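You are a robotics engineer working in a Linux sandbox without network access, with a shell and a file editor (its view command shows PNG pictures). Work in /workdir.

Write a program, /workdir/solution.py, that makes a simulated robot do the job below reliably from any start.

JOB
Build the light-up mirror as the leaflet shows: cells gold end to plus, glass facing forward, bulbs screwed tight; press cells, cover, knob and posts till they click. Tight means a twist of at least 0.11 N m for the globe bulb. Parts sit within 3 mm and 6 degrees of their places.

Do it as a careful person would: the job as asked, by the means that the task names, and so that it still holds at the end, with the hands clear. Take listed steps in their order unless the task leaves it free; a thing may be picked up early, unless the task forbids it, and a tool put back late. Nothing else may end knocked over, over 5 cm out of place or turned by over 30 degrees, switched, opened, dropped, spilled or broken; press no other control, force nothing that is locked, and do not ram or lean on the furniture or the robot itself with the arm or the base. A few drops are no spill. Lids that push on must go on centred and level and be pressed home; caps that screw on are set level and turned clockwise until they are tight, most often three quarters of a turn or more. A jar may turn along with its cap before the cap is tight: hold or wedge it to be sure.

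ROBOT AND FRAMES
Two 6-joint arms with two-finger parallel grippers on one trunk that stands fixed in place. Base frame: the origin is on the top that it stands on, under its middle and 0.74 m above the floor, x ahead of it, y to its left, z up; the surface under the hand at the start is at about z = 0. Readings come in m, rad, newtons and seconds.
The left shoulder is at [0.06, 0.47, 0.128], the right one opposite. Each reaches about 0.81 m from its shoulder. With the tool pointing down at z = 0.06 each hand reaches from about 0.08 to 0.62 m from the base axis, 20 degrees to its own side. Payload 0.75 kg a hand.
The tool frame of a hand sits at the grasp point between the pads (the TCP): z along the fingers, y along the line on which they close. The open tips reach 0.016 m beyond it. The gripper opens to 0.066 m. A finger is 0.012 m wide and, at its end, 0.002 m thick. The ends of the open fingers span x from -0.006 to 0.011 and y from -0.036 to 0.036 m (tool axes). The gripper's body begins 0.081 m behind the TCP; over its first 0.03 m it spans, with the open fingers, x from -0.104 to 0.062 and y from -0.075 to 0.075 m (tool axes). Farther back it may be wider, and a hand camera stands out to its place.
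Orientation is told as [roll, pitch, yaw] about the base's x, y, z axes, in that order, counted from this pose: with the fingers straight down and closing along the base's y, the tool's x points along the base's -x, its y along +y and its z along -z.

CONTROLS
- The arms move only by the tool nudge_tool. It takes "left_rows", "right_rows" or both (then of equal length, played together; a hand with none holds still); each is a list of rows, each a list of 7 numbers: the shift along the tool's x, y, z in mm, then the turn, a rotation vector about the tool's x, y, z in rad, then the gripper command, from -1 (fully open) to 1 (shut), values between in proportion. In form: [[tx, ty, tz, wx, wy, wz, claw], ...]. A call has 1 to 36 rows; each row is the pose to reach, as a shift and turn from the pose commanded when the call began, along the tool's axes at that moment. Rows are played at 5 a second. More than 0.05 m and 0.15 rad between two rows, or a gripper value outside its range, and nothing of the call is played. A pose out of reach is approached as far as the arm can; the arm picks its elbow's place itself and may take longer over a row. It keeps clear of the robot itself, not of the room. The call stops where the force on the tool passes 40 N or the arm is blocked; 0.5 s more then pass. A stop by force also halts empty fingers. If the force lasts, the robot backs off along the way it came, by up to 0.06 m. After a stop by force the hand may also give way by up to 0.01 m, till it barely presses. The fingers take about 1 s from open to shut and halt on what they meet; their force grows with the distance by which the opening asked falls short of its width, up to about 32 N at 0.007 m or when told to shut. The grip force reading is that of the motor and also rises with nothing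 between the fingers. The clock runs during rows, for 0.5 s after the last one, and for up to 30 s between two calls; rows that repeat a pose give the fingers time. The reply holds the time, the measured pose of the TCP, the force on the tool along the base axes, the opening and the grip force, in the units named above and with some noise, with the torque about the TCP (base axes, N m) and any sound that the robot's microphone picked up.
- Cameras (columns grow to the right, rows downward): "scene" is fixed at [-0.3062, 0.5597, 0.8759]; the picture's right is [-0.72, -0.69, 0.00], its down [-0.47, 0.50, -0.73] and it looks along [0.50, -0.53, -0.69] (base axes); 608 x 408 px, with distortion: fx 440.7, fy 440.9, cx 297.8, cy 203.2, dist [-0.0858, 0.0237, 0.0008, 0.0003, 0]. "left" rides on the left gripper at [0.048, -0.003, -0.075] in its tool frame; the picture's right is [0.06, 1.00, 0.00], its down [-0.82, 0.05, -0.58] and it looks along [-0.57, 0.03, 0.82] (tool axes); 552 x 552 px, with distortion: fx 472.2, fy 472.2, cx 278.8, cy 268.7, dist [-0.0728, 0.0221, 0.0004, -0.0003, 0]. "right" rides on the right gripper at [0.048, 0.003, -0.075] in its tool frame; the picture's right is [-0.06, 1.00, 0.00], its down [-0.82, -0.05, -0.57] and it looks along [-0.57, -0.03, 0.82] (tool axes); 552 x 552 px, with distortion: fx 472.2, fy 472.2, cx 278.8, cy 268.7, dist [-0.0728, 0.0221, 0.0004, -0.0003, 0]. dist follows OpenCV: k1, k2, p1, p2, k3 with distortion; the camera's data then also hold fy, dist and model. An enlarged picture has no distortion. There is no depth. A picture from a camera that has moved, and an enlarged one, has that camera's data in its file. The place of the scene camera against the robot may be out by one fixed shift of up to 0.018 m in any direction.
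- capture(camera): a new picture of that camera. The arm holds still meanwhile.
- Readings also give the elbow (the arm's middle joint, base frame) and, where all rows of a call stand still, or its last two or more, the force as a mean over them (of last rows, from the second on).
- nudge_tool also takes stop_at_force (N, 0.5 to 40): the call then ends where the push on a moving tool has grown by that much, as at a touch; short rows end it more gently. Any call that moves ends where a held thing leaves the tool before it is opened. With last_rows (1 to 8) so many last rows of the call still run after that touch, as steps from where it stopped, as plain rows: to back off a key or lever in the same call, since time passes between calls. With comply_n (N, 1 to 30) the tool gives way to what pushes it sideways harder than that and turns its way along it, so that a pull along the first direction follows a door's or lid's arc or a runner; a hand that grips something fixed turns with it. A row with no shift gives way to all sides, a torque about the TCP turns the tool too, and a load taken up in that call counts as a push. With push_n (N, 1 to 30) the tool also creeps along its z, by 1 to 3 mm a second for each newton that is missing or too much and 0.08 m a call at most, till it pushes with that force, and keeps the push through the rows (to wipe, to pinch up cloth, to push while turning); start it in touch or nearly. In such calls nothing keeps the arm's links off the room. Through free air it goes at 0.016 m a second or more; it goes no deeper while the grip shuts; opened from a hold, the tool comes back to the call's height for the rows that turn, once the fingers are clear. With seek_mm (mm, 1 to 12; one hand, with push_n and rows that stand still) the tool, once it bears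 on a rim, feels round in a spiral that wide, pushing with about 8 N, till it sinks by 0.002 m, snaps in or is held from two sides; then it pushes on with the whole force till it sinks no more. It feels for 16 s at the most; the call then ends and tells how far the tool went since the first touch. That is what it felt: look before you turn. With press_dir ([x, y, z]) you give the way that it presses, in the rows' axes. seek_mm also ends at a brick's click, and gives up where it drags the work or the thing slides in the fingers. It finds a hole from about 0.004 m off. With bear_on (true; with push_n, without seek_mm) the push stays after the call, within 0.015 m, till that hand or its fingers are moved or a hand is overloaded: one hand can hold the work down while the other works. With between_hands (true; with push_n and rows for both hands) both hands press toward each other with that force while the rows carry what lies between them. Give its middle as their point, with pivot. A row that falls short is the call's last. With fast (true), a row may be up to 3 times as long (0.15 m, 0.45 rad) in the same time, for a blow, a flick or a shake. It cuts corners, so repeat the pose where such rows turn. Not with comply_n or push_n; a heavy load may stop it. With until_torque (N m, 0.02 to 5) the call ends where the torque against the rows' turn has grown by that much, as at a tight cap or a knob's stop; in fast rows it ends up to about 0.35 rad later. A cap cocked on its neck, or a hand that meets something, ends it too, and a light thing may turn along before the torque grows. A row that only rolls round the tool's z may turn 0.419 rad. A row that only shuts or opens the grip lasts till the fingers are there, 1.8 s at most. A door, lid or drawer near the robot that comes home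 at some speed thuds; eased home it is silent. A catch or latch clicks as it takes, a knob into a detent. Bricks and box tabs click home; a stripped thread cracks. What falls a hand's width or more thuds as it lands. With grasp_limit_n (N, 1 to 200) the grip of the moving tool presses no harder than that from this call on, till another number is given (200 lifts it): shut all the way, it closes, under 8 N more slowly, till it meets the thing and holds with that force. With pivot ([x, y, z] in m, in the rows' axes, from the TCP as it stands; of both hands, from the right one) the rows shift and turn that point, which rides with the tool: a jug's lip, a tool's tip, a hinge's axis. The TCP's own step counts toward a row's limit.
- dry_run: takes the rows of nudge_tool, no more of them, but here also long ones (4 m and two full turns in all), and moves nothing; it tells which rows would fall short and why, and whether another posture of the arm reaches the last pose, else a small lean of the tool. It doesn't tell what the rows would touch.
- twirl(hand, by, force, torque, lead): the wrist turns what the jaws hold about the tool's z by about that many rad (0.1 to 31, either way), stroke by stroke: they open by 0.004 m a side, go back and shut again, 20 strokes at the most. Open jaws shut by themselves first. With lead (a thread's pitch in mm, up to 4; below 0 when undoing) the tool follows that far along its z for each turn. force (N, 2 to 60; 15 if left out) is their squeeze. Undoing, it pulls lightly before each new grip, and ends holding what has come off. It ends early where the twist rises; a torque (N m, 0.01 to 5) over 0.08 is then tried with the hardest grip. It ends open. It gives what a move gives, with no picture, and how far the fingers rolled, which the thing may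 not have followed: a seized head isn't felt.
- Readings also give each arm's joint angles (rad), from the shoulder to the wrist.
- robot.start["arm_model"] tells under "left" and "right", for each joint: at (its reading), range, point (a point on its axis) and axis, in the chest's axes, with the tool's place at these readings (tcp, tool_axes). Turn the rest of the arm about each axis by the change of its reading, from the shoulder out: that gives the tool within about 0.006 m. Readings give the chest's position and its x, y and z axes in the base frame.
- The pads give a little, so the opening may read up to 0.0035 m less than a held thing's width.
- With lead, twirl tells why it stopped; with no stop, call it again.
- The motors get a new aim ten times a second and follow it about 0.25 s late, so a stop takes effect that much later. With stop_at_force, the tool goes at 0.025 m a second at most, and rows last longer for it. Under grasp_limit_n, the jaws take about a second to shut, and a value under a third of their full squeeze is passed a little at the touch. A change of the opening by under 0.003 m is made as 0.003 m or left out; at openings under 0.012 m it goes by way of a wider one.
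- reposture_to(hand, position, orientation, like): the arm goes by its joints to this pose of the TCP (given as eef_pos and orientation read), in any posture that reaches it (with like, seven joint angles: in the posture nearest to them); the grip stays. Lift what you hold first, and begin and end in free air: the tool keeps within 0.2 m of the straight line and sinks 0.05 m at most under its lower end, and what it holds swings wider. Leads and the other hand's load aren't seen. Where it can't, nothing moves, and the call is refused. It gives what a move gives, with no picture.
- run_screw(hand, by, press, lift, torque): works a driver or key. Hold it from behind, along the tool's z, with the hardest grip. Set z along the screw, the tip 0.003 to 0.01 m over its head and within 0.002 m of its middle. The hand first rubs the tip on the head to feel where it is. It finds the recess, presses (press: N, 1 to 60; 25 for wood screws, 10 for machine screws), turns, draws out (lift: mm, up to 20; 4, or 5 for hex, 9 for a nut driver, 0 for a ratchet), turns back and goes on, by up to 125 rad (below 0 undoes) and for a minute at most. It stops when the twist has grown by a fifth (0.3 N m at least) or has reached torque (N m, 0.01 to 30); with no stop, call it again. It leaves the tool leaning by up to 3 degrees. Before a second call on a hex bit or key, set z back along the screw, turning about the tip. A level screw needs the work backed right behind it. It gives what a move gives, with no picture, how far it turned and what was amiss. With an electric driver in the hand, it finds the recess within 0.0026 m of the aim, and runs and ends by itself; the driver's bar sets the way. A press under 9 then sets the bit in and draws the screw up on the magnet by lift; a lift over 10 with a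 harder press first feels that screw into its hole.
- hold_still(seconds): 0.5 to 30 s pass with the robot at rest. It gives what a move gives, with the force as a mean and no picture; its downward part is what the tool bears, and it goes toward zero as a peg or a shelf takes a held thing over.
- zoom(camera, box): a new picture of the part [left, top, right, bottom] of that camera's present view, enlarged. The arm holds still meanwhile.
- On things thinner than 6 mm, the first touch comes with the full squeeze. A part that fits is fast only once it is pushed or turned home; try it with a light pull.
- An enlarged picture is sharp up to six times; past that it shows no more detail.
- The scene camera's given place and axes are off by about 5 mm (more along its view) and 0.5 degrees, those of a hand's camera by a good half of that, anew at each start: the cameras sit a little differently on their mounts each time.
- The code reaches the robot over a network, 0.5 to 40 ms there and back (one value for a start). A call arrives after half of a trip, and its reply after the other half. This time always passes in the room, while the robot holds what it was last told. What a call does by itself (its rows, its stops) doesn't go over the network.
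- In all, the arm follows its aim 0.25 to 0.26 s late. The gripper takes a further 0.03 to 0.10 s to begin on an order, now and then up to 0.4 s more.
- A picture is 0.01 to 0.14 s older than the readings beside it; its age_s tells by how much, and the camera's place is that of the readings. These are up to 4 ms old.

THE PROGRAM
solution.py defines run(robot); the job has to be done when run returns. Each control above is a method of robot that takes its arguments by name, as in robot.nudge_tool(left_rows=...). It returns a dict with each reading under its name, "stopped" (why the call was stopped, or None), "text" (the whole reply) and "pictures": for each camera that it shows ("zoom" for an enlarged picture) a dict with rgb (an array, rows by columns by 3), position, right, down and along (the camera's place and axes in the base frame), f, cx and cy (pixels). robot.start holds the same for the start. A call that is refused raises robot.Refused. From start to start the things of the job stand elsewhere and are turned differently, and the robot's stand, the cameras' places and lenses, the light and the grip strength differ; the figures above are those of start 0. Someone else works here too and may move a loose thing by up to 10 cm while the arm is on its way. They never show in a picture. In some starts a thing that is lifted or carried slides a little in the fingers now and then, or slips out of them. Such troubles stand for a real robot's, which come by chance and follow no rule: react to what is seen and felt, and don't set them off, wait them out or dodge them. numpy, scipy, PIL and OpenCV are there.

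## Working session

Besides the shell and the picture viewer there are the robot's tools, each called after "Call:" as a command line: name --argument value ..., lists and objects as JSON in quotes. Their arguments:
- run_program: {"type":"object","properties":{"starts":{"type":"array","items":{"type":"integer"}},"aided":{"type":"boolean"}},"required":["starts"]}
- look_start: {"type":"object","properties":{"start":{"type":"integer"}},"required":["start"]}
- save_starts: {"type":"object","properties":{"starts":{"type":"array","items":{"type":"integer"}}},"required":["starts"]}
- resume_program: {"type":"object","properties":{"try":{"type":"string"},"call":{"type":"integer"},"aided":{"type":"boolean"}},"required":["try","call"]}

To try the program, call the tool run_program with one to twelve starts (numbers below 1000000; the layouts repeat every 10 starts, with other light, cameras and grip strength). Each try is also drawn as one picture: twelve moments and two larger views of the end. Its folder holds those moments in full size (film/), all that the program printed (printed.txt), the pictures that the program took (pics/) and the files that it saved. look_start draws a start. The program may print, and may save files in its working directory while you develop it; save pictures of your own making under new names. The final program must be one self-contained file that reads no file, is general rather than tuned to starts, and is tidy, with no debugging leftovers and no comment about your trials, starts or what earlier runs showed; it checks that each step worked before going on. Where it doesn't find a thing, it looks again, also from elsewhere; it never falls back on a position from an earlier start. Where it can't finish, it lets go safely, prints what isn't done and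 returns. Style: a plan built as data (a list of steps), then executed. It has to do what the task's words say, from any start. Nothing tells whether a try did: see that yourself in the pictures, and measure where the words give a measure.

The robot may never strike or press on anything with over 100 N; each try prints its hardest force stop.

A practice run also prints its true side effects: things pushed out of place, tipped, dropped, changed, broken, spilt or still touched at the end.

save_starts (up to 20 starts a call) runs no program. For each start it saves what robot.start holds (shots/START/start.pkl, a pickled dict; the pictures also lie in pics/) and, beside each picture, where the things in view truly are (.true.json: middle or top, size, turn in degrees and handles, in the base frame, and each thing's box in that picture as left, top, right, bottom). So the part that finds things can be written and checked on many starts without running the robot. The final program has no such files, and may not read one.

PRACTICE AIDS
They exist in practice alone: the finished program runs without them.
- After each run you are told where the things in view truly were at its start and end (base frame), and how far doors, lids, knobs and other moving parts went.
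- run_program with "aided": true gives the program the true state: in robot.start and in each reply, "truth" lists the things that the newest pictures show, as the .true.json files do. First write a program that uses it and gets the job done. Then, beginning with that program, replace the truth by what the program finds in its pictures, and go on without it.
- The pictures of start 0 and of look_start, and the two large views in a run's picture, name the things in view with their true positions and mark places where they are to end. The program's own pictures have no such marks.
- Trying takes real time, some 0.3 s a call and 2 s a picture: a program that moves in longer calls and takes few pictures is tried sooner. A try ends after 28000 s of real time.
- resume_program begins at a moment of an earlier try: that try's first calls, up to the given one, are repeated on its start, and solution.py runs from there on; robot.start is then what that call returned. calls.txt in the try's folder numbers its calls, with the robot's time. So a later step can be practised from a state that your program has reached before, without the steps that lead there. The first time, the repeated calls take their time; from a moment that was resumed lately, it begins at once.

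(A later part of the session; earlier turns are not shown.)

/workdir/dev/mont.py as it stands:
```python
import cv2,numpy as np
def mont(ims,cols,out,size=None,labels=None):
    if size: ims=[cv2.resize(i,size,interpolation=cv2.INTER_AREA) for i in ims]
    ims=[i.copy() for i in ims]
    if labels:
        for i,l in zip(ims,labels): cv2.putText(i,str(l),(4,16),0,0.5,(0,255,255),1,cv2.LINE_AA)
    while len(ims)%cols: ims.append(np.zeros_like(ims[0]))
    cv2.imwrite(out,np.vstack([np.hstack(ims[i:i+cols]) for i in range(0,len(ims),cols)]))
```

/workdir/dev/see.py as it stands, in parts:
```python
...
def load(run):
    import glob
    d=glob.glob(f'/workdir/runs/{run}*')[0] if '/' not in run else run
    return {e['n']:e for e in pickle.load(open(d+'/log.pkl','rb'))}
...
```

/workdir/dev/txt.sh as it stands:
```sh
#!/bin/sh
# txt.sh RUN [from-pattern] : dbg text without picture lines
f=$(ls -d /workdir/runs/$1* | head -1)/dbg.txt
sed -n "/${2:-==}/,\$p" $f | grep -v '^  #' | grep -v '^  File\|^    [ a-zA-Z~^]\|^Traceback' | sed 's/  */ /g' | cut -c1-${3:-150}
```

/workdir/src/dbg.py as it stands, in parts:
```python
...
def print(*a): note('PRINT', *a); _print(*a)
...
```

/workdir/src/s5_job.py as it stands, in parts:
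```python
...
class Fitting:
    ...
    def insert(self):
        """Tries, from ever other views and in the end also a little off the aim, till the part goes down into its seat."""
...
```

Call:
run_program --starts '[5,6]' --aided true

```text
start 5: the program ran to its end; ended at 1361 s after 697 calls; force stops 6, the hardest at 45 N; side effects: mirror bulb1 is still touched; picture: runs/020_start5/film.png
truly, at the start (base frame, m): mirror panel middle [0.155, 0.338, 0.066], turned 16.0 degrees; bulb rail middle [0.189, 0.219, 0.04], turned 16.0 degrees; round magnifier middle [0.172, 0.278, 0.055], turned 16.0 degrees; blue cell middle [0.16, -0.224, 0.031], turned -86.0 degrees; blue cell middle [0.167, -0.31, 0.031], turned -86.0 degrees; battery cover middle [0.086, -0.238, 0.033], turned -86.0 degrees; dimmer knob middle [0.093, -0.327, 0.031], turned -86.0 degrees; grooved post middle [0.09, 0.255, 0.084], turned -74.0 degrees; grooved post middle [0.254, 0.302, 0.084], turned -74.0 degrees; globe bulb middle [0.219, -0.222, 0.035], turned -86.0 degrees; globe bulb middle [0.225, -0.302, 0.035], turned -86.0 degrees; globe bulb middle [0.278, -0.218, 0.035], turned -86.0 degrees; globe bulb middle [0.285, -0.298, 0.035], turned -86.0 degrees; frame holder middle [0.172, 0.278, 0.012], turned -74.0 degrees; bulb holder middle [0.177, -0.266, 0.014], turned -86.0 degrees; mirror leaflet middle [0.439, -0.005, 0.133], turned -90.0 degrees
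truly, at the end (base frame, m): mirror panel middle [0.221, -0.002, 0.09], turned -90.0 degrees; bulb rail middle [0.221, 0.0, 0.166], turned -90.0 degrees; round magnifier middle [0.172, 0.279, 0.055], turned 16.0 degrees; battery cover middle [0.151, 0.061, 0.035], turned -90.0 degrees; dimmer knob middle [0.146, -0.031, 0.039], turned -51.0 degrees; grooved post middle [0.22, 0.099, 0.084], turned -90.0 degrees; grooved post middle [0.221, -0.101, 0.084], turned -90.0 degrees; globe bulb middle [0.221, 0.093, 0.194], turned -90.0 degrees; globe bulb middle [0.279, -0.392, 0.289], turned -71.0 degrees; globe bulb middle [0.276, -0.221, 0.035], turned -88.0 degrees; globe bulb middle [0.281, -0.3, 0.035], turned -83.0 degrees; frame holder middle [0.172, 0.279, 0.012], turned -74.0 degrees; bulb holder middle [0.174, -0.268, 0.014], turned -86.0 degrees
cell: the right arm cannot reach
mirror: it did not stay in its seat
bulb: the right arm cannot reach
bulb: the bulb tray is not where it was
bulb: the right arm was stopped
bulb: the right arm was stopped
bulb: the right arm was stopped
bulb: the right arm was stopped
bulb: the right arm was stopped
giving up: the bulb cannot be fitted
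on leaving: the right arm was stopped
not done: set bulb, screw bulb, set bulb, screw bulb, set bulb, screw bulb, set magnifier
real 2348 pics 203

start 6: the program ran to its end; ended at 429 s after 187 calls; force stops 0; side effects: none; picture: runs/020_start6/film.png
truly, at the start (base frame, m): mirror panel middle [0.147, 0.334, 0.066], turned 20.0 degrees; bulb rail middle [0.189, 0.217, 0.04], turned 20.0 degrees; round magnifier middle [0.168, 0.275, 0.055], turned 20.0 degrees; blue cell middle [0.168, -0.198, 0.031], turned -94.0 degrees; blue cell middle [0.162, -0.284, 0.031], turned -94.0 degrees; battery cover middle [0.093, -0.201, 0.033], turned -94.0 degrees; dimmer knob middle [0.087, -0.29, 0.031], turned -94.0 degrees; grooved post middle [0.088, 0.247, 0.084], turned -70.0 degrees; grooved post middle [0.248, 0.304, 0.084], turned -70.0 degrees; globe bulb middle [0.226, -0.205, 0.035], turned -94.0 degrees; globe bulb middle [0.221, -0.285, 0.035], turned -94.0 degrees; globe bulb middle [0.286, -0.209, 0.035], turned -94.0 degrees; globe bulb middle [0.28, -0.289, 0.035], turned -94.0 degrees; bulb holder middle [0.179, -0.242, 0.014], turned -94.0 degrees; frame holder middle [0.168, 0.275, 0.012], turned -70.0 degrees; mirror leaflet middle [0.446, 0.006, 0.133], turned -90.0 degrees
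truly, at the end (base frame, m): mirror panel middle [0.147, 0.334, 0.066], turned 20.0 degrees; bulb rail middle [0.189, 0.217, 0.04], turned 20.0 degrees; round magnifier middle [0.168, 0.275, 0.055], turned 20.0 degrees; blue cell middle [0.167, -0.2, 0.031], turned -93.0 degrees; blue cell middle [0.163, -0.284, 0.031], turned -94.0 degrees; battery cover middle [0.094, -0.2, 0.033], turned -94.0 degrees; dimmer knob middle [0.088, -0.29, 0.031], turned -94.0 degrees; grooved post middle [0.088, 0.247, 0.084], turned -70.0 degrees; grooved post middle [0.248, 0.304, 0.084], turned -70.0 degrees; globe bulb middle [0.227, -0.205, 0.035], turned -94.0 degrees; globe bulb middle [0.221, -0.285, 0.035], turned -94.0 degrees; globe bulb middle [0.287, -0.209, 0.035], turned -94.0 degrees; globe bulb middle [0.281, -0.289, 0.035], turned -94.0 degrees; frame holder middle [0.168, 0.275, 0.012], turned -70.0 degrees; bulb holder middle [0.179, -0.242, 0.014], turned -94.0 degrees
cell: the plinth is not where it was
cell: the plinth is not where it was
cell: the plinth is not where it was
cell: the plinth is not where it was
cell: the plinth is not where it was
cell: the plinth is not where it was
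cell: the plinth is not where it was
giving up: the cell cannot be fitted
not done: press cell, press cell, press cover, press knob, press post, press post, set mirror, set rail, set bulb, screw bulb, set bulb, screw bulb, set bulb, screw bulb, set bulb, screw bulb, set magnifier
real 747 pics 87
```

```bash
cd /workdir; sed -n '1,75p' runs/020_start6/dbg.txt | grep -v '^  File\|^    [ a-zA-Z~^]\|^Traceback' | cut -c1-170; cat dev/see.py
```

```text
  #1 s acquire plinth 1.00 2s plinth:1089/1.00/1.00
  #2 s acquire bulb tray 0.90 4s bulb t:729/0.93/0.98 cell:125/0.97/0.83 cell:133/0.95/0.84 cover:372/0.97/1.00 knob:117/0.98/1.00 bulb:57/0.80/0.79 bulb:60/0.84/0.83 bul
  #3 s acquire frame tray 0.76 4s frame :440/0.85/0.76 post:322/0.95/1.00 post:337/0.65/1.00 mirror:277/0.64/1.00 rail:550/0.76/0.99 magnif:187/0.92/0.99
  #4 l  finger:913/0.78/1.00
  #5 l  finger:987/0.55/1.00
  #6 r  finger:896/1.00/1.00
  #7 r  finger:948/1.00/1.00
  #8 l acquire plinth 0.87 1s plinth:2206/0.88/0.97
  #9 l  plinth:2725/0.85/1.00
  #10 l  plinth:2721/0.86/0.92 bulb t:423/0.65/1.00 cover:699/0.56/1.00
  #11 l  plinth:3351/0.47/0.98 bulb t:572/0.84/0.99 cell:203/0.80/0.63 cell:153/0.98/0.41 cover:564/0.74/1.00 knob:162/0.84/0.84 bulb:99/0.88/0.76 bulb:81/0.92/1.00 bulb:
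  #12 l  plinth:698/0.80/1.00 bulb t:25/0.76/1.00! frame :895/0.80/0.95 post:1044/0.92/1.00 post:323/0.28/1.00! mirror:811/0.62/1.00 rail:1163/0.85/0.91 magnif:403/0.46/0
  #13 l  plinth:966/0.48/1.00 bulb t:182/0.83/0.99 frame :1119/0.77/0.97 cover:405/0.93/1.00 knob:93/0.72/0.94 post:1043/0.44/1.00 post:877/0.63/1.00 mirror:745/0.76/1.00
left [-0.    0.36 -1.98 -2.03 -0.96 -2.23] [-0.74 -1.08 -1.47  0.    0.    0.  ] [ 1.42 -2.41  1.64 -0.31 -0.76  0.89]
  #14 r acquire plinth 0.89 1s plinth:2318/0.94/0.91
  #15 r  plinth:2596/0.88/0.97 frame :290/0.86/1.00 post:65/1.00/1.00 rail:380/0.52/1.00
  #16 r  plinth:2635/0.86/1.00 bulb t:44/1.00/1.00
  #17 r  plinth:2597/0.90/1.00 frame :497/0.77/0.93 post:349/0.99/1.00 post:600/0.99/1.00 mirror:64/1.00/1.00 rail:1240/0.84/0.98 magnif:515/0.83/0.80
  #18 r  plinth:153/1.00/1.00 bulb t:1324/1.00/1.00 cell:291/0.94/0.81 cell:273/0.97/0.82 cover:1017/0.94/1.00 knob:293/0.89/1.00 bulb:128/0.95/0.87 bulb:129/0.95/0.81 bu
  #19 r  plinth:985/0.96/1.00 bulb t:1101/0.96/0.97 frame :61/1.00/1.00 cell:266/0.98/0.72 cell:296/0.97/0.79 cover:774/0.94/1.00 knob:230/0.81/0.85 bulb:135/0.92/0.89 bu
right [-1.85 -0.03 -0.04  2.66  0.93  1.02] [ 2.74  0.97 -0.23  0.01  0.    0.01] [-1.26  3.89 -2.56 -0.26  0.    0.08]
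[([184. ,   2.4,   0. ,  -0. ,  -0. ,  -0.6]), ([ 184. , -239.6,    0. ,    0. ,   -0. ,   -4.7]), ([179.6, 278.3,   0. ,  -0. ,  -0. ,  19.4])]
== 0 cell press call 39 88.4
grasp right 0/0 [   0.     2.5   12.   127.3 -127.3    0. ] [-9.5 62.  15.   0.   0.   0. ]
  #20 r  plinth:2251/0.80/1.00 bulb t:306/1.00/1.00 cell:672/0.88/0.77 cover:687/0.82/1.00 bulb:142/0.93/1.00
   steady [-0.07 -1.33 -0.91] [-2.96 -0.24  3.95  2.68 -0.73 -5.66]
   steady [-0.76 -1.96 -1.34] [ 0.2  -2.95  8.87 -0.41 -4.78 -0.51]
   steady [-0.04 -0.77 -1.03] [-0.64  0.52  3.51 -0.33 -2.94 -1.48]
  #21 r  plinth:1049/0.86/1.00 bulb t:175/0.91/1.00 cell:795/0.88/0.70 cover:304/1.00/1.00 bulb:99/0.73/1.00
fetch miss [-0.01 -0.89 -0.82]
at grasp [0.47 0.26 1.02]
  #22 r  plinth:346/0.86/1.00 cell:719/0.93/0.74 cover:365/1.00/1.00 bulb:115/0.63/1.00
held 16.3 [-0.  -0.1  1.  -0.3 -0.2 -0. ]
  #23 r  plinth:950/0.89/1.00 frame :211/0.93/1.00 cell:723/0.95/0.59 rail:537/0.67/1.00
held 16.3 [-0.1  0.1  0.7  0.5 -0.2  0.1]
  #24 l  plinth:2664/0.60/1.00 bulb t:243/0.34/0.97! cell:260/0.87/0.58 cover:78/0.17/1.00! bulb:64/0.77/1.00 bulb:83/0.68/0.92 bulb:22/0.71/1.00! rail:715/0.54/1.00
held 16.3 [-0.4  0.1  0.9 -0.1 -0.2 -0. ]
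  #25 l  plinth:2618/0.45/1.00 bulb t:136/0.00/1.00! cell:536/0.89/0.63 cover:145/0.46/1.00 bulb:23/0.00/1.00!
  #26 l  plinth:2203/0.27/0.82! bulb t:115/0.56/0.40! frame :259/0.40/1.00! cell:323/0.38/0.32! bulb:51/0.32/1.00! rail:206/0.65/1.00
  #27 l acquire cell 0.71 1s cell:285/0.99/0.53
held 16.3 [-0.9  6.3 -2.6  0.  -0.2 -0.6]
<run_path>.Trouble: the plinth is not where it was

PRINT cell: the plinth is not where it was
== 0 cell press call 60 130.8
  #28 l  plinth:1931/0.87/0.99 bulb t:458/0.74/1.00 frame :338/0.72/0.99 cell:144/0.55/0.40! cover:661/0.80/1.00 knob:131/0.83/0.99 rail:224/0.76/1.00
  #29 r  plinth:858/0.85/0.89 frame :209/1.00/0.50 cell:804/0.59/0.50 rail:589/0.65/1.00
  #30 r acquire cell 0.69 0s cell:707/0.87/0.65
held 16.3 [-0.4 -1.4  3.9 -2.9 -0.1 -0.7]
  #31 l  plinth:2390/0.22/0.92! bulb t:107/0.55/1.00 frame :231/0.38/1.00! cell:343/0.44/0.30! bulb:35/0.32/1.00! rail:252/0.55/1.00
  #32 l acquire cell 0.73 1s cell:296/0.99/0.57
held 16.3 [-1.2  7.5 -3.7 -0.1 -0.  -0.6]
import sys, pickle, cv2, numpy as np
sys.path.insert(0,'/workdir/dev')
from mont import mont
def load(run):
    import glob
    d=glob.glob(f'/workdir/runs/{run}*')[0] if '/' not in run else run
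    return {e['n']:e for e in pickle.load(open(d+'/log.pkl','rb'))}
def img(e,raw=False):
    if raw:
        im=cv2.imdecode(e['raw'],1)[...,::-1]
        return im.copy() if e['cam']=='scene' else im[::-1,::-1].copy()
    return cv2.imdecode(e['over'],1)
if __name__=='__main__':
    L=load(sys.argv[1]); ims=[];labs=[]
    cols=int(sys.argv[2]); size=int(sys.argv[3])
    for a in sys.argv[4:]:
        raw=a.endswith('r'); n=int(a.rstrip('r'))
        im=img(L[n],raw); h,w=im.shape[:2]; s=size/max(h,w)
        im=cv2.resize(im,None,fx=s,fy=s,interpolation=cv2.INTER_AREA if s<1 else cv2.INTER_CUBIC)
        o=np.zeros((size,size,3),np.uint8); o[:im.shape[0],:im.shape[1]]=im[:size,:size]
        cv2.putText(o,a,(4,16),0,0.55,(0,255,255),2); ims.append(o)
    while len(ims)%cols: ims.append(np.zeros_like(ims[0]))
    cv2.imwrite('/workdir/m1.png',np.vstack([np.hstack(ims[i:i+cols]) for i in range(0,len(ims),cols)]))
```

```bash
cd /workdir && python dev/see.py 020_start6 3 520 4 5 11 13 24 26
```

```text
(no output)
```

View /workdir/m1.png

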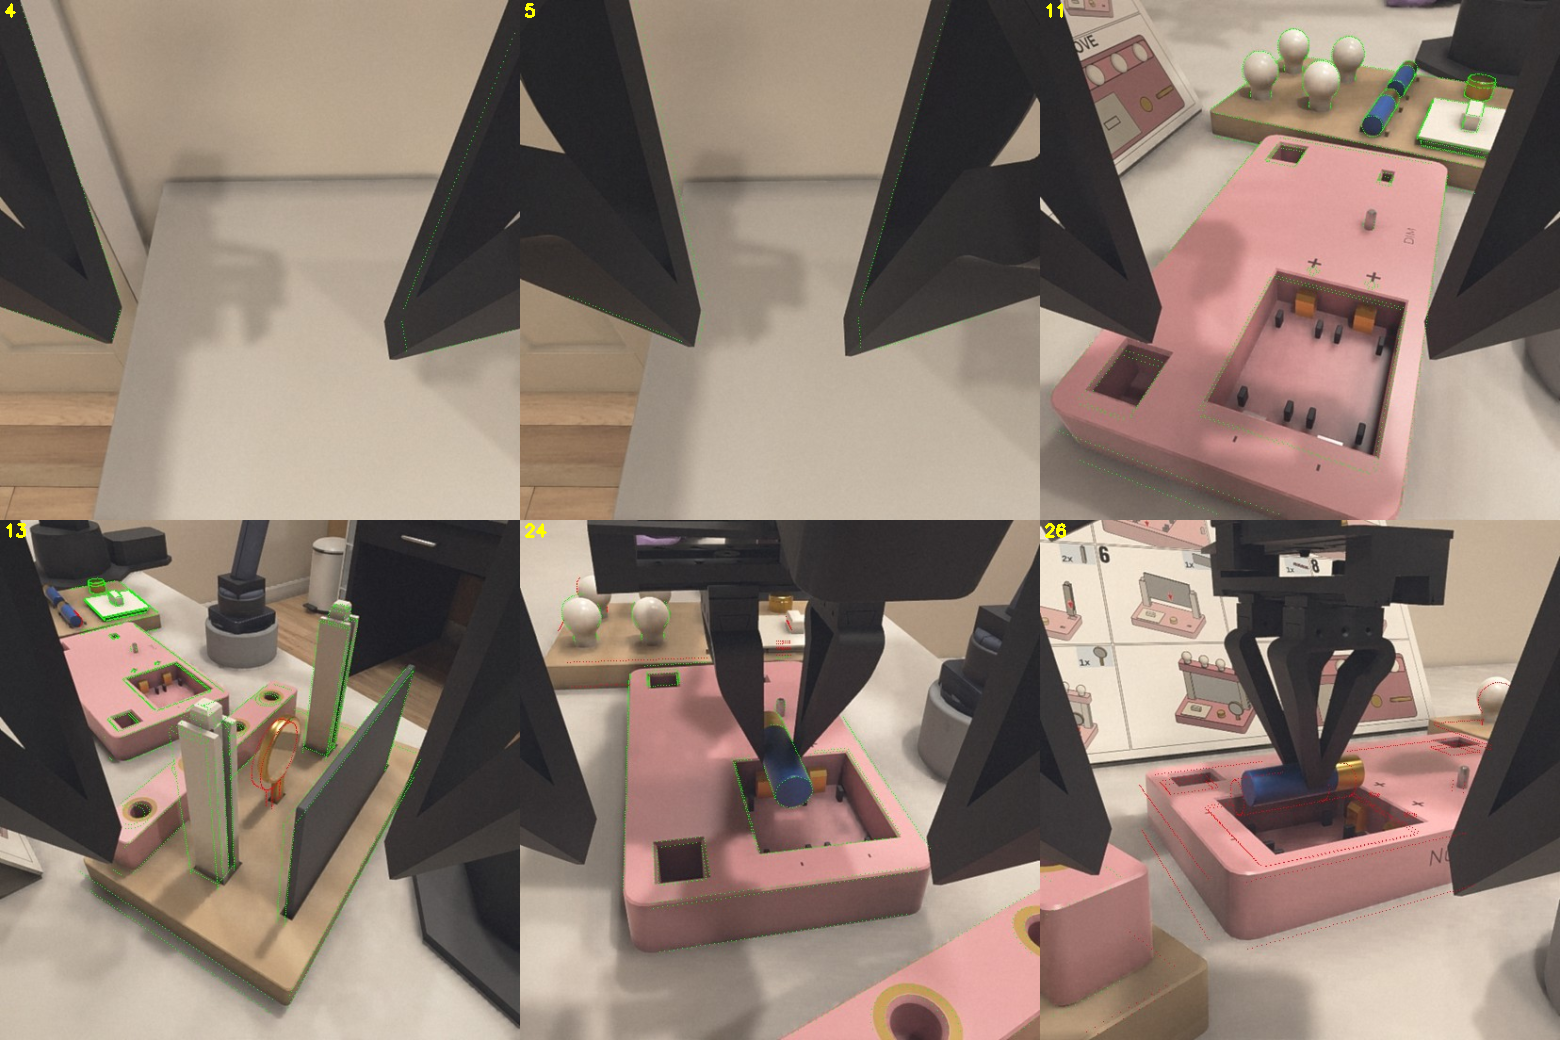

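```bash
cd /workdir && sh dev/txt.sh 020_start5 '== 0' 140 | grep -v 'steady\|fetch miss\|^ down\|^press\|_attempt\|^$\|^held' | awk '{printf "%s | ", $0} /^(left|screwed|PRINT)/ {print ""}' | cut -c1-900 | head -24
```

```text
== 0 cell press call 40 91.9 | grasp right 0/0 [ 0. 2.5 12. 127.3 -127.3 0. ] [-9.5 62. 15. 0. 0. 0. ] | at grasp [ 1.06 -1.17 -0.06] | hover [-0.48 -0.21 26.27 0.24 -0.22 26.47] | lowered [ 1.22 0.23 -0.99 1.35 -0.96 11.32] | hover [-0.12 0.88 28.23 0.55 0.87 27.67] | lowered [ 2.1 -0.85 -1.52 3.56 -1.92 10. ] | <run_path>.NoWay: the right arm cannot reach | PRINT cell: the right arm cannot reach | 
== 0 cell press call 97 202.1 | hover [ 0.14 -0.32 13.17 -0.16 -0.32 13.31] | lowered [-0.74 0. -0.57 -0.86 0. -0.41] | left [-0.1 1.1 -0.1 -0. 0.3 -0.3] | 
grasp right 0/0 [ 0. 2.5 12. 127.3 -127.3 0. ] [-9.5 62. 15. 0. 0. 0. ] | at grasp [ 0.66 0.24 -0.03] | hover [ 0.08 0.4 25.72 0.1 0.4 25.82] |  ! 152 nudge_tool {'heard': 'snap'} | left [ 0.5 0.2 0. 0.3 -0.1 -0.1] | 
== 1 cell press call 159 316.9 | grasp right 0/0 [ 0. 2.5 12. 127.3 -127.3 0. ] [-40.5 62. 15. 0. 0. 0. ] | at grasp [ 1.03 -0.2 0.15] | hover [ 0.57 -0.13 25.47 0.68 -0.13 25.45] |  ! 189 nudge_tool {'heard': 'snap'} | left [ 0.1 0.2 -0. 0.1 -0.3 0.1] | 
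== 2 cover press call 196 387.8 | grasp right 0/0 [ 0. 2.5 26. 127.3 -127.3 0. ] [-25. 62. 24. 0. 0. 0.] | at grasp [ 0.26 1.63 -0.92] | hover [-0.26 0.02 9.79 -0.72 0.01 10.9 ] | lowered [ 0.05 -0.1 0.94 -0.71 -0.11 2.02] |  ! 235 nudge_tool {'heard': 'snap'} | left [-0.2 0.2 -0.5 -0.3 -1.1 -0. ] | 
== 3 knob press call 241 468.6 | grasp right 0/0 [ 1.2 2.2 19. 90. -155.9 0. ] [-30. -30. 30.5 0. 0. 30. ] | at grasp [ 1.09 -1.19 -1.1 ] | hover [ 0.19 0.4 11.76] | lowered [0.26 1.03 1.33] |  ! 283 nudge_tool {'heard': 'snap'} | left [-0.1 -0. -0.2 -0.8 0.1 -0.3] | 
== 4 post press call 289 554.6 | grasp left 20/0 [ -0. 0.4 136.4 116.4 116.4 -20.5] [ 45. -100. 6. 0. 0. 0.] | at grasp [-1.19 1.26 0.74] | hover [-0.71 0.08 25.76] | lowered [-0.02 -0.39 0.53] |  ! 330 nudge_tool {'heard': 'snap'} | left [-0.2 1.1 -0.2 0.5 0.1 -0. ] | 
== 5 post press call 336 645.7 | grasp left 0/0 [ 0. -2.5 136. 127.3 127.3 0. ] [ 45. 100. 6. 0. 0. 0.] | at grasp [ 0.48 -0.44 0.58] | hover [ 0.54 0.43 26.33] | lowered [-0.31 -0.22 0.71] |  ! 376 nudge_tool {'heard': 'snap'} | left [-0. 0.5 -0.2 0.1 0. 0.1] | 
== 6 mirror set call 382 730.3 | grasp left 18/0 [ -0. 0.1 113.4 117.6 117.6 -18.6] [45. 0. 30. 0. 0. 0.] | at grasp [ 0.79 -0.56 -1.13] | hover [ -0.39 0.21 133.94 0.81 0.21 134.38] | lowered [ 0.46 8.82 -3.01 -0.06 8.82 -3.46] | left [ 0.6 8.3 -0.9 0. -0.4 -0.3] | 
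<run_path>.Trouble: it did not stay in its seat | PRINT mirror: it did not stay in its seat | 
== 6 mirror set call 429 814.0 | grasp left 18/0 [ -0. 0.1 113.4 117.6 117.6 -18.6] [45. 0. 30. 0. 0. 0.] | at grasp [-0.29 0.27 0.93] | hover [ -0.76 -0.41 134.07 -0.58 -0.41 133.72] | lowered [ 1.56 0.98 -0.15 1.62 0.98 0.02] | left [ 2.6 1. -0.3 0. -1. -0.7] | 
== 7 rail set call 484 919.0 | grasp left 0/0 [ 0. -2.5 27. 127.3 127.3 0. ] [ 45. 0. 150.2 0. 0. 0. ] | at grasp [1.14 0.48 0.78] | hover [-0.81 0.51 14.16 -0.77 0.5 14.61] | lowered [-0.08 0.45 0.45 -0.55 0.45 0.76] | left [-0.3 0.6 0.6 0.1 -0.1 0.1] | 
== 8 bulb set call 524 995.2 | grasp right 28/0 [ -0.8 -1.3 48.7 -77.3 133.9 19.3] [ 0. 93. 23.5 0. 0. 0. ] | at grasp [ 0.08 0.56 -0.46] | hover [ 0.98 -0.12 10.2 ] | lowered [ 1.6 -4. 1.29] | left [ 0.4 -1.5 -0.2 -1.6 -0.2 0.1] | 
== 9 bulb screw call 560 1074.7 | at grasp [2.23 1.06 0.62] | stroke j6 -1.37 T 0.06 w 30.8 [-2.19 0.28 -0.34] | stroke j6 -1.37 T 0.03 w 31.4 [-1.89 0.58 -0.07] | stroke j6 -1.37 T 0.06 w 31.5 [-1.8 0.98 -0.27] | stroke j6 -1.36 T 0.06 w 31.5 [-2.58 0.5 -1.59] | stroke j6 -1.37 T 0.04 w 31.5 [-1.3 1.1 -2.29] | stroke j6 -1.37 T 0.01 w 31.4 [-2.68 0.62 -4.01] |  ! 603 nudge_tool {'stopped': 'stopped in row 22 (left hand): the torque grew by the amount asked; the commanded pose is now the measured on | stroke j6 -0.63 T -0.06 w 31.4 [-1.42 0.42 -5.04] |  ! 605 nudge_tool {'stopped': 'stopped in row 5 (left hand): the torque grew by the amount asked; the commanded pose is now the measured one | tight True j6 -0.64 T 0.04 w 31.2 [-1.6 0.22 -5.03] | screwed [ 0. 0.3 0.1 -0.2 -0.1 -0. ] | 
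== 10 bulb set call 609 1202.7 | grasp right 10/0 [ 0.9 0.5 48.8 -44.1 164.5 3.9] [ 0. 31. 23.5 0. 0. 30. ] | at grasp [1.52 1.35 2.97] | <run_path>.NoWay: the right arm cannot reach | PRINT bulb: the right arm cannot reach | 
== 10 bulb set call 626 1234.8 | hover [ 0.38 -0.55 22.62] | <run_path>.Trouble: the bulb tray is not where it was | PRINT bulb: the bulb tray is not where it was | 
== 10 bulb set call 642 1262.2 |  ! 655 nudge_tool {'stopped': 'stopped in row 12 (right hand): the force on the tool passed its limit at 41 N (the readings are from after t | <run_path>.Trouble: the right arm was stopped | PRINT bulb: the right arm was stopped | 
== 10 bulb set call 655 1295.8 |  ! 656 nudge_tool {'stops so far': '1, the hardest at 41 N'} |  ! 657 nudge_tool {'stops so far': '1, the hardest at 41 N'} |  ! 658 nudge_tool {'stops so far': '1, the hardest at 41 N'} |  ! 660 reposture_to {'stops so far': '1, the hardest at 41 N'} |  ! 661 nudge_tool {'stops so far': '1, the hardest at 41 N'} |  ! 663 nudge_tool {'stops so far': '1, the hardest at 41 N'} |  ! 664 nudge_tool {'stopped': 'stopped in row 10 (right hand): the force on the tool passed its limit at 42 N (the readings are from after t | <run_path>.Trouble: the right arm was stopped | PRINT bulb: the right arm was stopped | 
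== 10 bulb set call 664 1309.3 |  ! 665 nudge_tool {'stops so far': '2, the hardest at 42 N'} |  ! 666 nudge_tool {'stops so far': '2, the hardest at 42 N'} |  ! 667 nudge_tool {'stops so far': '2, the hardest at 42 N'} |  ! 669 reposture_to {'stops so far': '2, the hardest at 42 N'} |  ! 670 nudge_tool {'stops so far': '2, the hardest at 42 N'} |  ! 672 nudge_tool {'stopped': 'stopped in row 12 (right hand): the force on the tool passed its limit at 44 N (the readings are from after t | <run_path>.Trouble: the right arm was stopped | PRINT bulb: the right arm was stopped | 
== 10 bulb set call 672 1320.7 |  ! 673 nudge_tool {'stops so far': '3, the hardest at 44 N'} |  ! 674 nudge_tool {'stops so far': '3, the hardest at 44 N'} |  ! 675 nudge_tool {'stops so far': '3, the hardest at 44 N'} |  ! 677 reposture_to {'stops so far': '3, the hardest at 44 N'} |  ! 678 nudge_tool {'stops so far': '3, the hardest at 44 N'} |  ! 680 nudge_tool {'stops so far': '3, the hardest at 44 N'} |  ! 681 nudge_tool {'stopped': 'stopped in row 10 (right hand): the force on the tool passed its limit at 40 N (the readings are from after t | <run_path>.Trouble: the right arm was stopped | PRINT bulb: the right arm was stopped | 
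== 10 bulb set call 681 1333.8 |  ! 682 nudge_tool {'stops so far': '4, the hardest at 44 N'} |  ! 683 nudge_tool {'stops so far': '4, the hardest at 44 N'} |  ! 684 nudge_tool {'stops so far': '4, the hardest at 44 N'} |  ! 686 reposture_to {'stops so far': '4, the hardest at 44 N'} |  ! 687 nudge_tool {'stops so far': '4, the hardest at 44 N'} |  ! 689 nudge_tool {'stopped': 'stopped in row 12 (right hand): the force on the tool passed its limit at 40 N (the readings are from after t | <run_path>.Trouble: the right arm was stopped | PRINT bulb: the right arm was stopped | 
PRINT giving up: the bulb cannot be fitted | 
 ! 690 reposture_to {'stops so far': '5, the hardest at 44 N'} |  ! 691 nudge_tool {'stops so far': '5, the hardest at 44 N'} |  ! 693 nudge_tool {'stops so far': '5, the hardest at 44 N'} |  ! 694 nudge_tool {'stopped': 'stopped in row 10 (right hand): the force on the tool passed its limit at 45 N (the readings are from after t | PRINT on leaving: the right arm was stopped | 
 ! 695 nudge_tool {'stops so far': '6, the hardest at 45 N'} |  ! 696 reposture_to {'stops so far': '6, the hardest at 45 N'} |  ! 697 nudge_tool {'stops so far': '6, the hardest at 45 N'} | PRINT not done: set bulb, screw bulb, set bulb, screw bulb, set bulb, screw bulb, set magnifier | 
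```

```bash
cd /workdir && grep -n -B12 'PRINT cell: the right arm cannot' runs/020_start5/dbg.txt | grep File | cut -c1-120; echo;  awk '/^== 10 bulb/{c++} c>=1 && c<=3' runs/020_start5/dbg.txt | grep -v '^    [ a-zA-Z~^]\|^Traceback\|^$' | cut -c1-175 | head -90
```

```text
88-  File "solution.py", line 1610, in insert
91-  File "solution.py", line 992, in steady
94-  File "solution.py", line 978, in settle

== 10 bulb set call 609 1202.7
grasp right 10/0 [  0.9   0.5  48.8 -44.1 164.5   3.9] [ 0.  31.  23.5  0.   0.  30. ]
  #181 r  bulb t:355/0.98/0.99 bulb:315/1.00/0.94 bulb:216/0.90/1.00 bulb:245/0.79/1.00
   steady [4.02 1.08 4.22] [ -3.8    2.02 -16.43  -7.9    9.82   2.9 ]
   steady [2.09 1.05 1.9 ] [-3.46  2.03 -8.22  0.03  2.51 -8.52]
   steady [0.91 0.65 0.81] [ 0.46  1.54 -4.01 -2.12  1.12 -1.26]
   steady [ 0.33 -0.64 -0.75] [ 3.1  -0.92  4.16 -9.16 -5.46  8.82]
  #182 r  bulb t:315/1.00/0.95 bulb:354/0.92/0.87 bulb:132/0.62/0.97 bulb:231/0.77/1.00
fetch miss [ 0.69 -0.16 -0.76]
at grasp [1.52 1.35 2.97]
  #183 r  bulb t:312/1.00/1.00 bulb:450/0.90/0.79 bulb:54/0.55/1.00 bulb:53/0.73/1.00
  #184 r acquire bulb 0.91 1s bulb:341/0.91/0.99
held 30.9 [-12.3  -7.4   1.4 -10.7  17.8   0.1]
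  File "solution.py", line 1414, in attempt
  File "solution.py", line 1432, in bring
  File "solution.py", line 1598, in insert
  File "solution.py", line 1040, in travel
<run_path>.NoWay: the right arm cannot reach
PRINT bulb: the right arm cannot reach
== 10 bulb set call 626 1234.8
  #185 l  plinth:893/0.96/0.99 bulb t:332/1.00/1.00 frame :382/0.77/1.00 cover:790/0.97/1.00 knob:233/0.83/0.61 bulb:114/0.91/1.00 post:208/0.84/1.00 post:261/0.67/1.00 mirror
  #186 r  bulb t:343/1.00/0.83 bulb:344/0.89/1.00 bulb:73/0.74/1.00 bulb:105/0.87/1.00
held 30.9 [-12.2  -7.4   0.7 -10.7  17.9   0.1]
   steady [ 1.91 -0.73  0.84] [-1.47 -2.14 -1.7  -6.57  0.03  3.39]
   steady [ 0.35 -0.55 -0.37] [-1.49 -0.81  2.12 -1.26 -2.63 -1.78]
  #187 l  bulb t:248/0.49/1.00
hover [ 0.38 -0.55 22.62]
  down [ 0.23 -0.71 17.33] 0.55 []
  down [ 1.32 -0.11 14.01] 5.06 []
  down [ 7.71  3.18 10.9 ] 10.02 []
  down [7.15 0.96 1.49] 4.25 []
  down [ 5.02 -0.75 -2.26] 2.09 []
  #188 l  plinth:504/0.96/1.00 bulb t:439/0.21/1.00! knob:139/0.93/0.94 post:477/0.99/1.00 mirror:105/0.57/1.00 rail:1440/1.00/1.00
held 30.9 [-12.2  -7.4   0.7 -10.7  17.9   0.1]
  File "solution.py", line 1414, in attempt
  File "solution.py", line 1428, in bring
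  File "solution.py", line 1458, in put_back
  File "solution.py", line 1619, in insert
  File "solution.py", line 1583, in oversee
<run_path>.Trouble: the bulb tray is not where it was
PRINT bulb: the bulb tray is not where it was
== 10 bulb set call 642 1262.2
  #189 l  plinth:894/0.98/0.99 bulb t:333/0.53/1.00 frame :390/0.81/1.00 cover:796/0.98/1.00 knob:234/0.84/0.62 bulb:106/0.96/1.00 post:214/0.83/1.00 post:256/0.61/1.00 mirror
  #190 l acquire bulb tray 1.00 2s bulb t:328/1.00/1.00
  #191 l  plinth:894/0.98/0.99 bulb t:328/1.00/1.00 frame :387/0.80/1.00 cover:796/0.98/1.00 knob:234/0.84/0.62 bulb:86/0.90/1.00 post:214/0.82/1.00 post:256/0.63/1.00 mirror:
  #192 r  bulb t:336/0.64/0.58 bulb:347/0.75/1.00 bulb:77/0.40/1.00! bulb:106/0.07/1.00!
held 30.9 [-12.5  -7.5  -0.6 -10.5  17.4   0.1]
   steady [1.48 4.84 6.71] [ 10.06 -13.67 -12.16   0.84   8.01   7.  ]
   steady [-0.21  3.21  5.02] [  6.54 -13.68  -4.9    3.8    5.96  -3.62]
   steady [1.52 1.47 4.56] [-0.08 -9.4  -7.76  0.98  7.75 -7.12]
   steady [-2.09  2.55  1.26] [ 6.04 -3.39 -0.95  7.42  3.3   5.21]
   steady [-2.06  1.88  1.01] [ 7.35  0.16 -3.48  3.32  7.63  1.19]
   ! 655 nudge_tool {'stopped': 'stopped in row 12 (right hand): the force on the tool passed its limit at 41 N (the readings are from after the stop); the commanded pose is n
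  File "solution.py", line 1414, in attempt
  File "solution.py", line 1428, in bring
  File "solution.py", line 1458, in put_back
  File "solution.py", line 1610, in insert
  File "solution.py", line 992, in steady
  File "solution.py", line 984, in settle
  File "solution.py", line 936, in play
<run_path>.Trouble: the right arm was stopped
PRINT bulb: the right arm was stopped
```

```bash
cd /workdir && cat > dev/tr.py <<'E'
"""tr.py RUN name n.. : truth against belief"""
import sys; sys.path.insert(0,'/workdir/dev')
from see import *
np.set_printoptions(precision=1,suppress=True,linewidth=200)
L=load(sys.argv[1]); nm=sys.argv[2]
for n in sys.argv[3:]:
    e=L[int(n)]
    print(n,e['cam'][0],'call',e['call'],[(np.round(np.array(t['centre'])*1000).astype(int).tolist(),t['yaw'],t['tilt']) for t in e['truth'] or [] if nm in t['name'] and 'holder' not in t['name']],
      '| held', [(p[:3,3].round(1).tolist(), round(float(np.degrees(np.arccos(min(1,p[2,2])))),1)) for name,p,g,par in e['things'] if par in('left','right')])
E
python dev/tr.py 020_start5 globe 182 183 186;  grep -n '^  #\|^hover\|^lowered\|^held\|  down' runs/020_start5/dbg.txt | sed -n '19,52p' | cut -c1-120
```

```text
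182 r call 620 [([221, 93, 194], -90.0, 0), ([224, -304, 35], -86.0, 0), ([278, -219, 35], -86.0, 0), ([284, -299, 35], -86.0, 0)] | held []
183 r call 626 [([221, 93, 194], -90.0, 0), ([224, -305, 69], -86.0, 0), ([278, -220, 35], -86.0, 0), ([284, -300, 35], -86.0, 0)] | held [([220.7, -303.1, 39.9], 0.3)]
186 r call 631 [([221, 93, 194], -90.0, 0), ([223, -307, 81], -84.0, 21), ([278, -220, 35], -86.0, 0), ([284, -300, 35], -86.0, 0)] | held [([223.1, -303.4, 52.2], 0.5)]
20:  #19 r  plinth:1038/0.73/1.00 bulb t:1123/0.79/0.96 frame :50/0.96/1.00 cell:265/0.94/0.79 cell:302/0.88/0.86 cover:
25:  #20 r  plinth:1789/0.77/1.00 bulb t:299/1.00/1.00 cell:695/0.85/0.75 cover:771/0.74/1.00 bulb:126/0.88/1.00
30:  #21 r  plinth:606/0.65/1.00 bulb t:182/0.92/1.00 cell:792/0.91/0.70 cover:361/0.87/1.00 bulb:105/0.75/1.00
33:  #22 r  plinth:325/0.62/1.00 cell:710/0.98/0.80 cover:423/0.97/1.00 bulb:120/0.79/1.00
34:held 16.5 [-0.  -1.8 -0.7 -0.2  0.  -0.1]
35:  #23 r  plinth:1292/0.92/0.86 frame :219/0.82/1.00 cell:712/0.97/0.64 rail:423/0.71/1.00
36:held 16.5 [-0.1 -1.7 -0.9  0.4  0.  -0. ]
37:  #24 l  plinth:2725/0.83/0.99 bulb t:225/1.00/0.97 cell:261/0.94/0.62 cell:29/0.95/0.17! cover:48/0.80/1.00 bulb:51/
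38:held 16.5 [-0.3 -1.7 -0.8  0.1  0.  -0.1]
39:  #25 l  plinth:2556/0.80/0.99 bulb t:152/0.96/1.00 cell:532/0.89/0.62 cover:99/0.53/1.00
40:  #26 l  plinth:2134/0.91/1.00 bulb t:69/1.00/1.00 frame :136/0.70/1.00 cell:285/0.98/0.58 rail:293/0.76/1.00
41:held 16.5 [-0.2 -1.6 -0.7 -0.   0.  -0.1]
42:  #27 l  plinth:2887/0.29/1.00! cell:589/0.55/0.56
49:  #28 l  plinth:2913/0.84/1.00 cell:602/0.99/0.59
50:hover [-0.48 -0.21 26.27  0.24 -0.22 26.47]
51:  down [ 0.99  0.09 20.22  1.22  0.08 20.87] 0.68 []
52:  down [ 0.98  0.29 14.11  1.18  0.29 14.75] 0.61 []
53:  down [1.46 0.03 6.13 1.49 0.03 6.9 ] 4.69 []
54:  down [1.45 0.23 3.82 1.47 0.23 4.59] 7.17 []
55:  down [1.15 0.35 3.28 1.17 0.34 4.12] 10.57 []
56:  down [1.09 0.61 2.71 1.23 0.6  3.87] 13.7 []
57:  #29 l  plinth:2093/0.92/1.00 bulb t:70/1.00/1.00 frame :145/0.73/1.00 cell:205/0.48/0.58 rail:247/0.65/1.00
58:  #30 l acquire cell 0.66 0s cell:247/0.90/0.56
59:held 16.5 [ -0.5  -1.1  -2.9 -10.7   0.    0.3]
60:lowered [ 1.22  0.23 -0.99  1.35 -0.96 11.32]
69:  #31 l  plinth:2925/0.86/0.96 cell:584/0.96/0.54
70:hover [-0.12  0.88 28.23  0.55  0.87 27.67]
71:  down [ 2.13  1.21 23.99  2.7   1.2  23.68] 2.95 []
72:  down [ 2.17  0.59 15.88  2.69  0.59 15.44] 1.45 []
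73:  down [ 2.03  0.07 10.26  2.65  0.07  9.69] 1.66 []
74:  down [ 1.39 -0.68  3.58  2.49 -0.69  3.35] 4.94 []
75:  down [ 1.4  -0.65  3.47  2.49 -0.66  3.43] 8.09 []
76:  down [ 1.43 -0.63  3.3   2.49 -0.64  3.4 ] 11.1 []
77:  #32 l  plinth:2092/0.88/0.96 bulb t:70/1.00/1.00 frame :145/0.73/1.00 cell:203/0.46/0.50 rail:243/0.71/1.00
```

```bash
cd /workdir && python dev/see.py 020_start5 3 500 27 30 28r && python - <<'E'
import pickle,numpy as np
np.set_printoptions(precision=1,suppress=True,linewidth=200)
C=pickle.load(open('/workdir/runs/020_start5/calls.pkl','rb'))
for c in C:
    if 62<=c['n']<=92 and c['side']=='right' and c['cmd'] is not None:
        print(c['n'],c['rows'],'q-aim',(c['q']-c['aim'])*1e3,'cmd-aim',(c['cmd']-c['aim'])*1e3,'daim',(c['aim']-last)*1e3 if 'last' in dir() else '')
        last=c['aim']
E
```

```text
64 12 q-aim [-1.7 10.7 -3.6 -0.1 -0.7 -0.3] cmd-aim [-3.5 -4.  -0.8  0.8 -2.7 -5.3] daim 
65 12 q-aim [-1.7 -2.8  3.   6.3  0.6 -0.5] cmd-aim [-2.7 -9.4  1.   0.8 -2.4 -5.1] daim [-0.  -0.  -0.  -0.  -0.  -0.1]
66 12 q-aim [-4.   1.   0.9 -4.1 -0.  -9.7] cmd-aim [-1.8 -8.  -0.5 -2.3 -2.7 -4.9] daim [-0.  -0.  -0.  -0.  -0.  -0.1]
67 12 q-aim [ 1.1 -1.8  5.3  1.6 -4.7  3.2] cmd-aim [ 0.1 -8.5 -0.9 -0.3 -2.7 -0. ] daim [-0. -0. -0. -0. -0. -0.]
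68 12 q-aim [ 0.   3.1 -2.4  4.1  5.8  2. ] cmd-aim [-0.4 -7.6 -3.6 -1.1 -0.4 -1.6] daim [-0.  -0.  -0.  -0.  -0.  -0.1]
69 12 q-aim [-1.3 -0.8 -1.2  3.2  3.3  0.7] cmd-aim [-0.5 -9.1 -2.4 -3.1 -3.2 -2.6] daim [-0. -0. -0. -0. -0. -0.]
71 3 q-aim [-1.8 -6.   7.6 -1.  -8.3 -6.7] cmd-aim [ 0.2 -8.7 -1.7 -3.1 -4.9 -3. ] daim [ -0.    5.1  11.    0.  -16.1  -0. ]
72 3 q-aim [-1.7 -5.   6.2 -0.9 -7.8 -7.1] cmd-aim [ 0.2 -8.7 -1.7 -3.1 -4.9 -3. ] daim [ -0.    5.4  10.4   0.  -15.8  -0. ]
73 5 q-aim [ -1.6 -14.3   2.6  -3.3   2.5  -9. ] cmd-aim [ 0.2 -8.7 -1.7 -3.1 -4.9 -3. ] daim [ -0.   14.1  21.8   0.  -35.9  -0. ]
74 3 q-aim [ -1.6 -17.7  -3.8  -3.2  12.3  -9.1] cmd-aim [ 0.2 -8.7 -1.7 -3.1 -4.9 -3. ] daim [ -0.    6.5   8.4   0.  -15.   -0. ]
75 3 q-aim [ -1.1 -24.2  -9.2  -3.   23.2  -8.7] cmd-aim [ 0.2 -8.7 -1.7 -3.1 -4.9 -3. ] daim [ -0.    6.4   7.3   0.  -13.7  -0. ]
76 3 q-aim [ -0.6 -33.5  -8.1  -3.9  26.   -6.2] cmd-aim [ 0.2 -8.7 -1.7 -3.1 -4.9 -3. ] daim [ -0.    6.1   6.3   0.  -12.4  -0. ]
77 2 q-aim [-0.5 -1.   2.1 -4.2 -6.5 -5.7] cmd-aim [ 0.2 -8.7 -1.7 -3.1 -4.9 -3. ] daim [  0.  -23.2 -27.4  -0.   50.6   0.1]
79 5 q-aim [-2.3  3.5  8.7 -1.8  2.5 -6.3] cmd-aim [  0.2 -35.3  -9.   -3.1   4.   -3. ] daim [  0.  -20.2 -36.6  -0.   56.7   0.1]
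80 12 q-aim [ 1.2 -6.8 -2.7 -0.3  2.9  0.8] cmd-aim [  0.2 -37.8  -1.7  -4.7  -4.9  -3. ] daim [  14.   230.9 -420.5  -36.2  375.1    1.6]
81 12 q-aim [ 0.7  7.9 -2.3  0.2  0.9  2.6] cmd-aim [ -0.4 -34.5  -0.3  -4.5  -6.4  -3.4] daim [-0.  -0.2 -0.1 -0.  -0.4 -0.7]
82 12 q-aim [  0.7  10.7 -10.    0.6   3.8   2.5] cmd-aim [ -0.8 -38.4   0.8  -4.6  -6.8  -4.7] daim [0. 0. 0. 0. 0. 0.]
83 12 q-aim [  3.9  -7.7  17.   -3.8 -10.8  -1. ] cmd-aim [ -1.1 -43.8   5.8  -4.9  -8.7  -5.9] daim [0. 0. 0. 0. 0. 0.]
84 12 q-aim [ -0.5   3.6 -19.   -4.3   8.8   1.1] cmd-aim [ -3.  -39.9  -2.7  -3.   -3.3  -5.4] daim [-0. -0.  0. -0. -0. -0.]
85 12 q-aim [ 2.2 -1.   4.5  0.6 -4.   1.9] cmd-aim [ -2.8 -41.7   6.8  -0.9  -7.7  -5.9] daim [ 0.  0.  0. -0.  0.  0.]
86 12 q-aim [-3.1 -6.8 18.5  1.8 -9.5 -4.9] cmd-aim [ -3.9 -41.3   4.6  -1.2  -5.8  -6.9] daim [-0. -0.  0. -0. -0. -0.]
87 12 q-aim [  2.1   5.3 -18.5  -3.1  11.9   3.1] cmd-aim [ -2.3 -37.8  -4.7  -2.1  -1.   -4.4] daim [0. 0. 0. 0. 0. 0.]
89 3 q-aim [ -1.7   4.2 -23.   -3.1  13.6  -2.4] cmd-aim [ -3.4 -40.5   4.5  -2.1  -6.9  -4.4] daim [ -0.    0.2  19.6   0.1 -19.8   0.7]
90 3 q-aim [ -1.7   2.  -11.3  -3.7   6.   -2.8] cmd-aim [ -3.4 -40.5   4.5  -2.1  -6.9  -4.4] daim [ -0.    1.1  17.8   0.1 -18.9   0.7]
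91 3 q-aim [-1.7  0.7 -9.4 -3.8  7.4 -1.2] cmd-aim [-3.4 -9.4  4.5 -2.1 -6.9  3. ] daim [ -0.    2.   16.2   0.1 -18.2   0.6]
92 5 q-aim [ -1.5 -16.1   6.6  -3.2   2.9   6.9] cmd-aim [-3.4 -9.4  4.5 -2.1 -6.9  3. ] daim [ -0.    5.5  26.8   0.1 -32.4   1.1]
```

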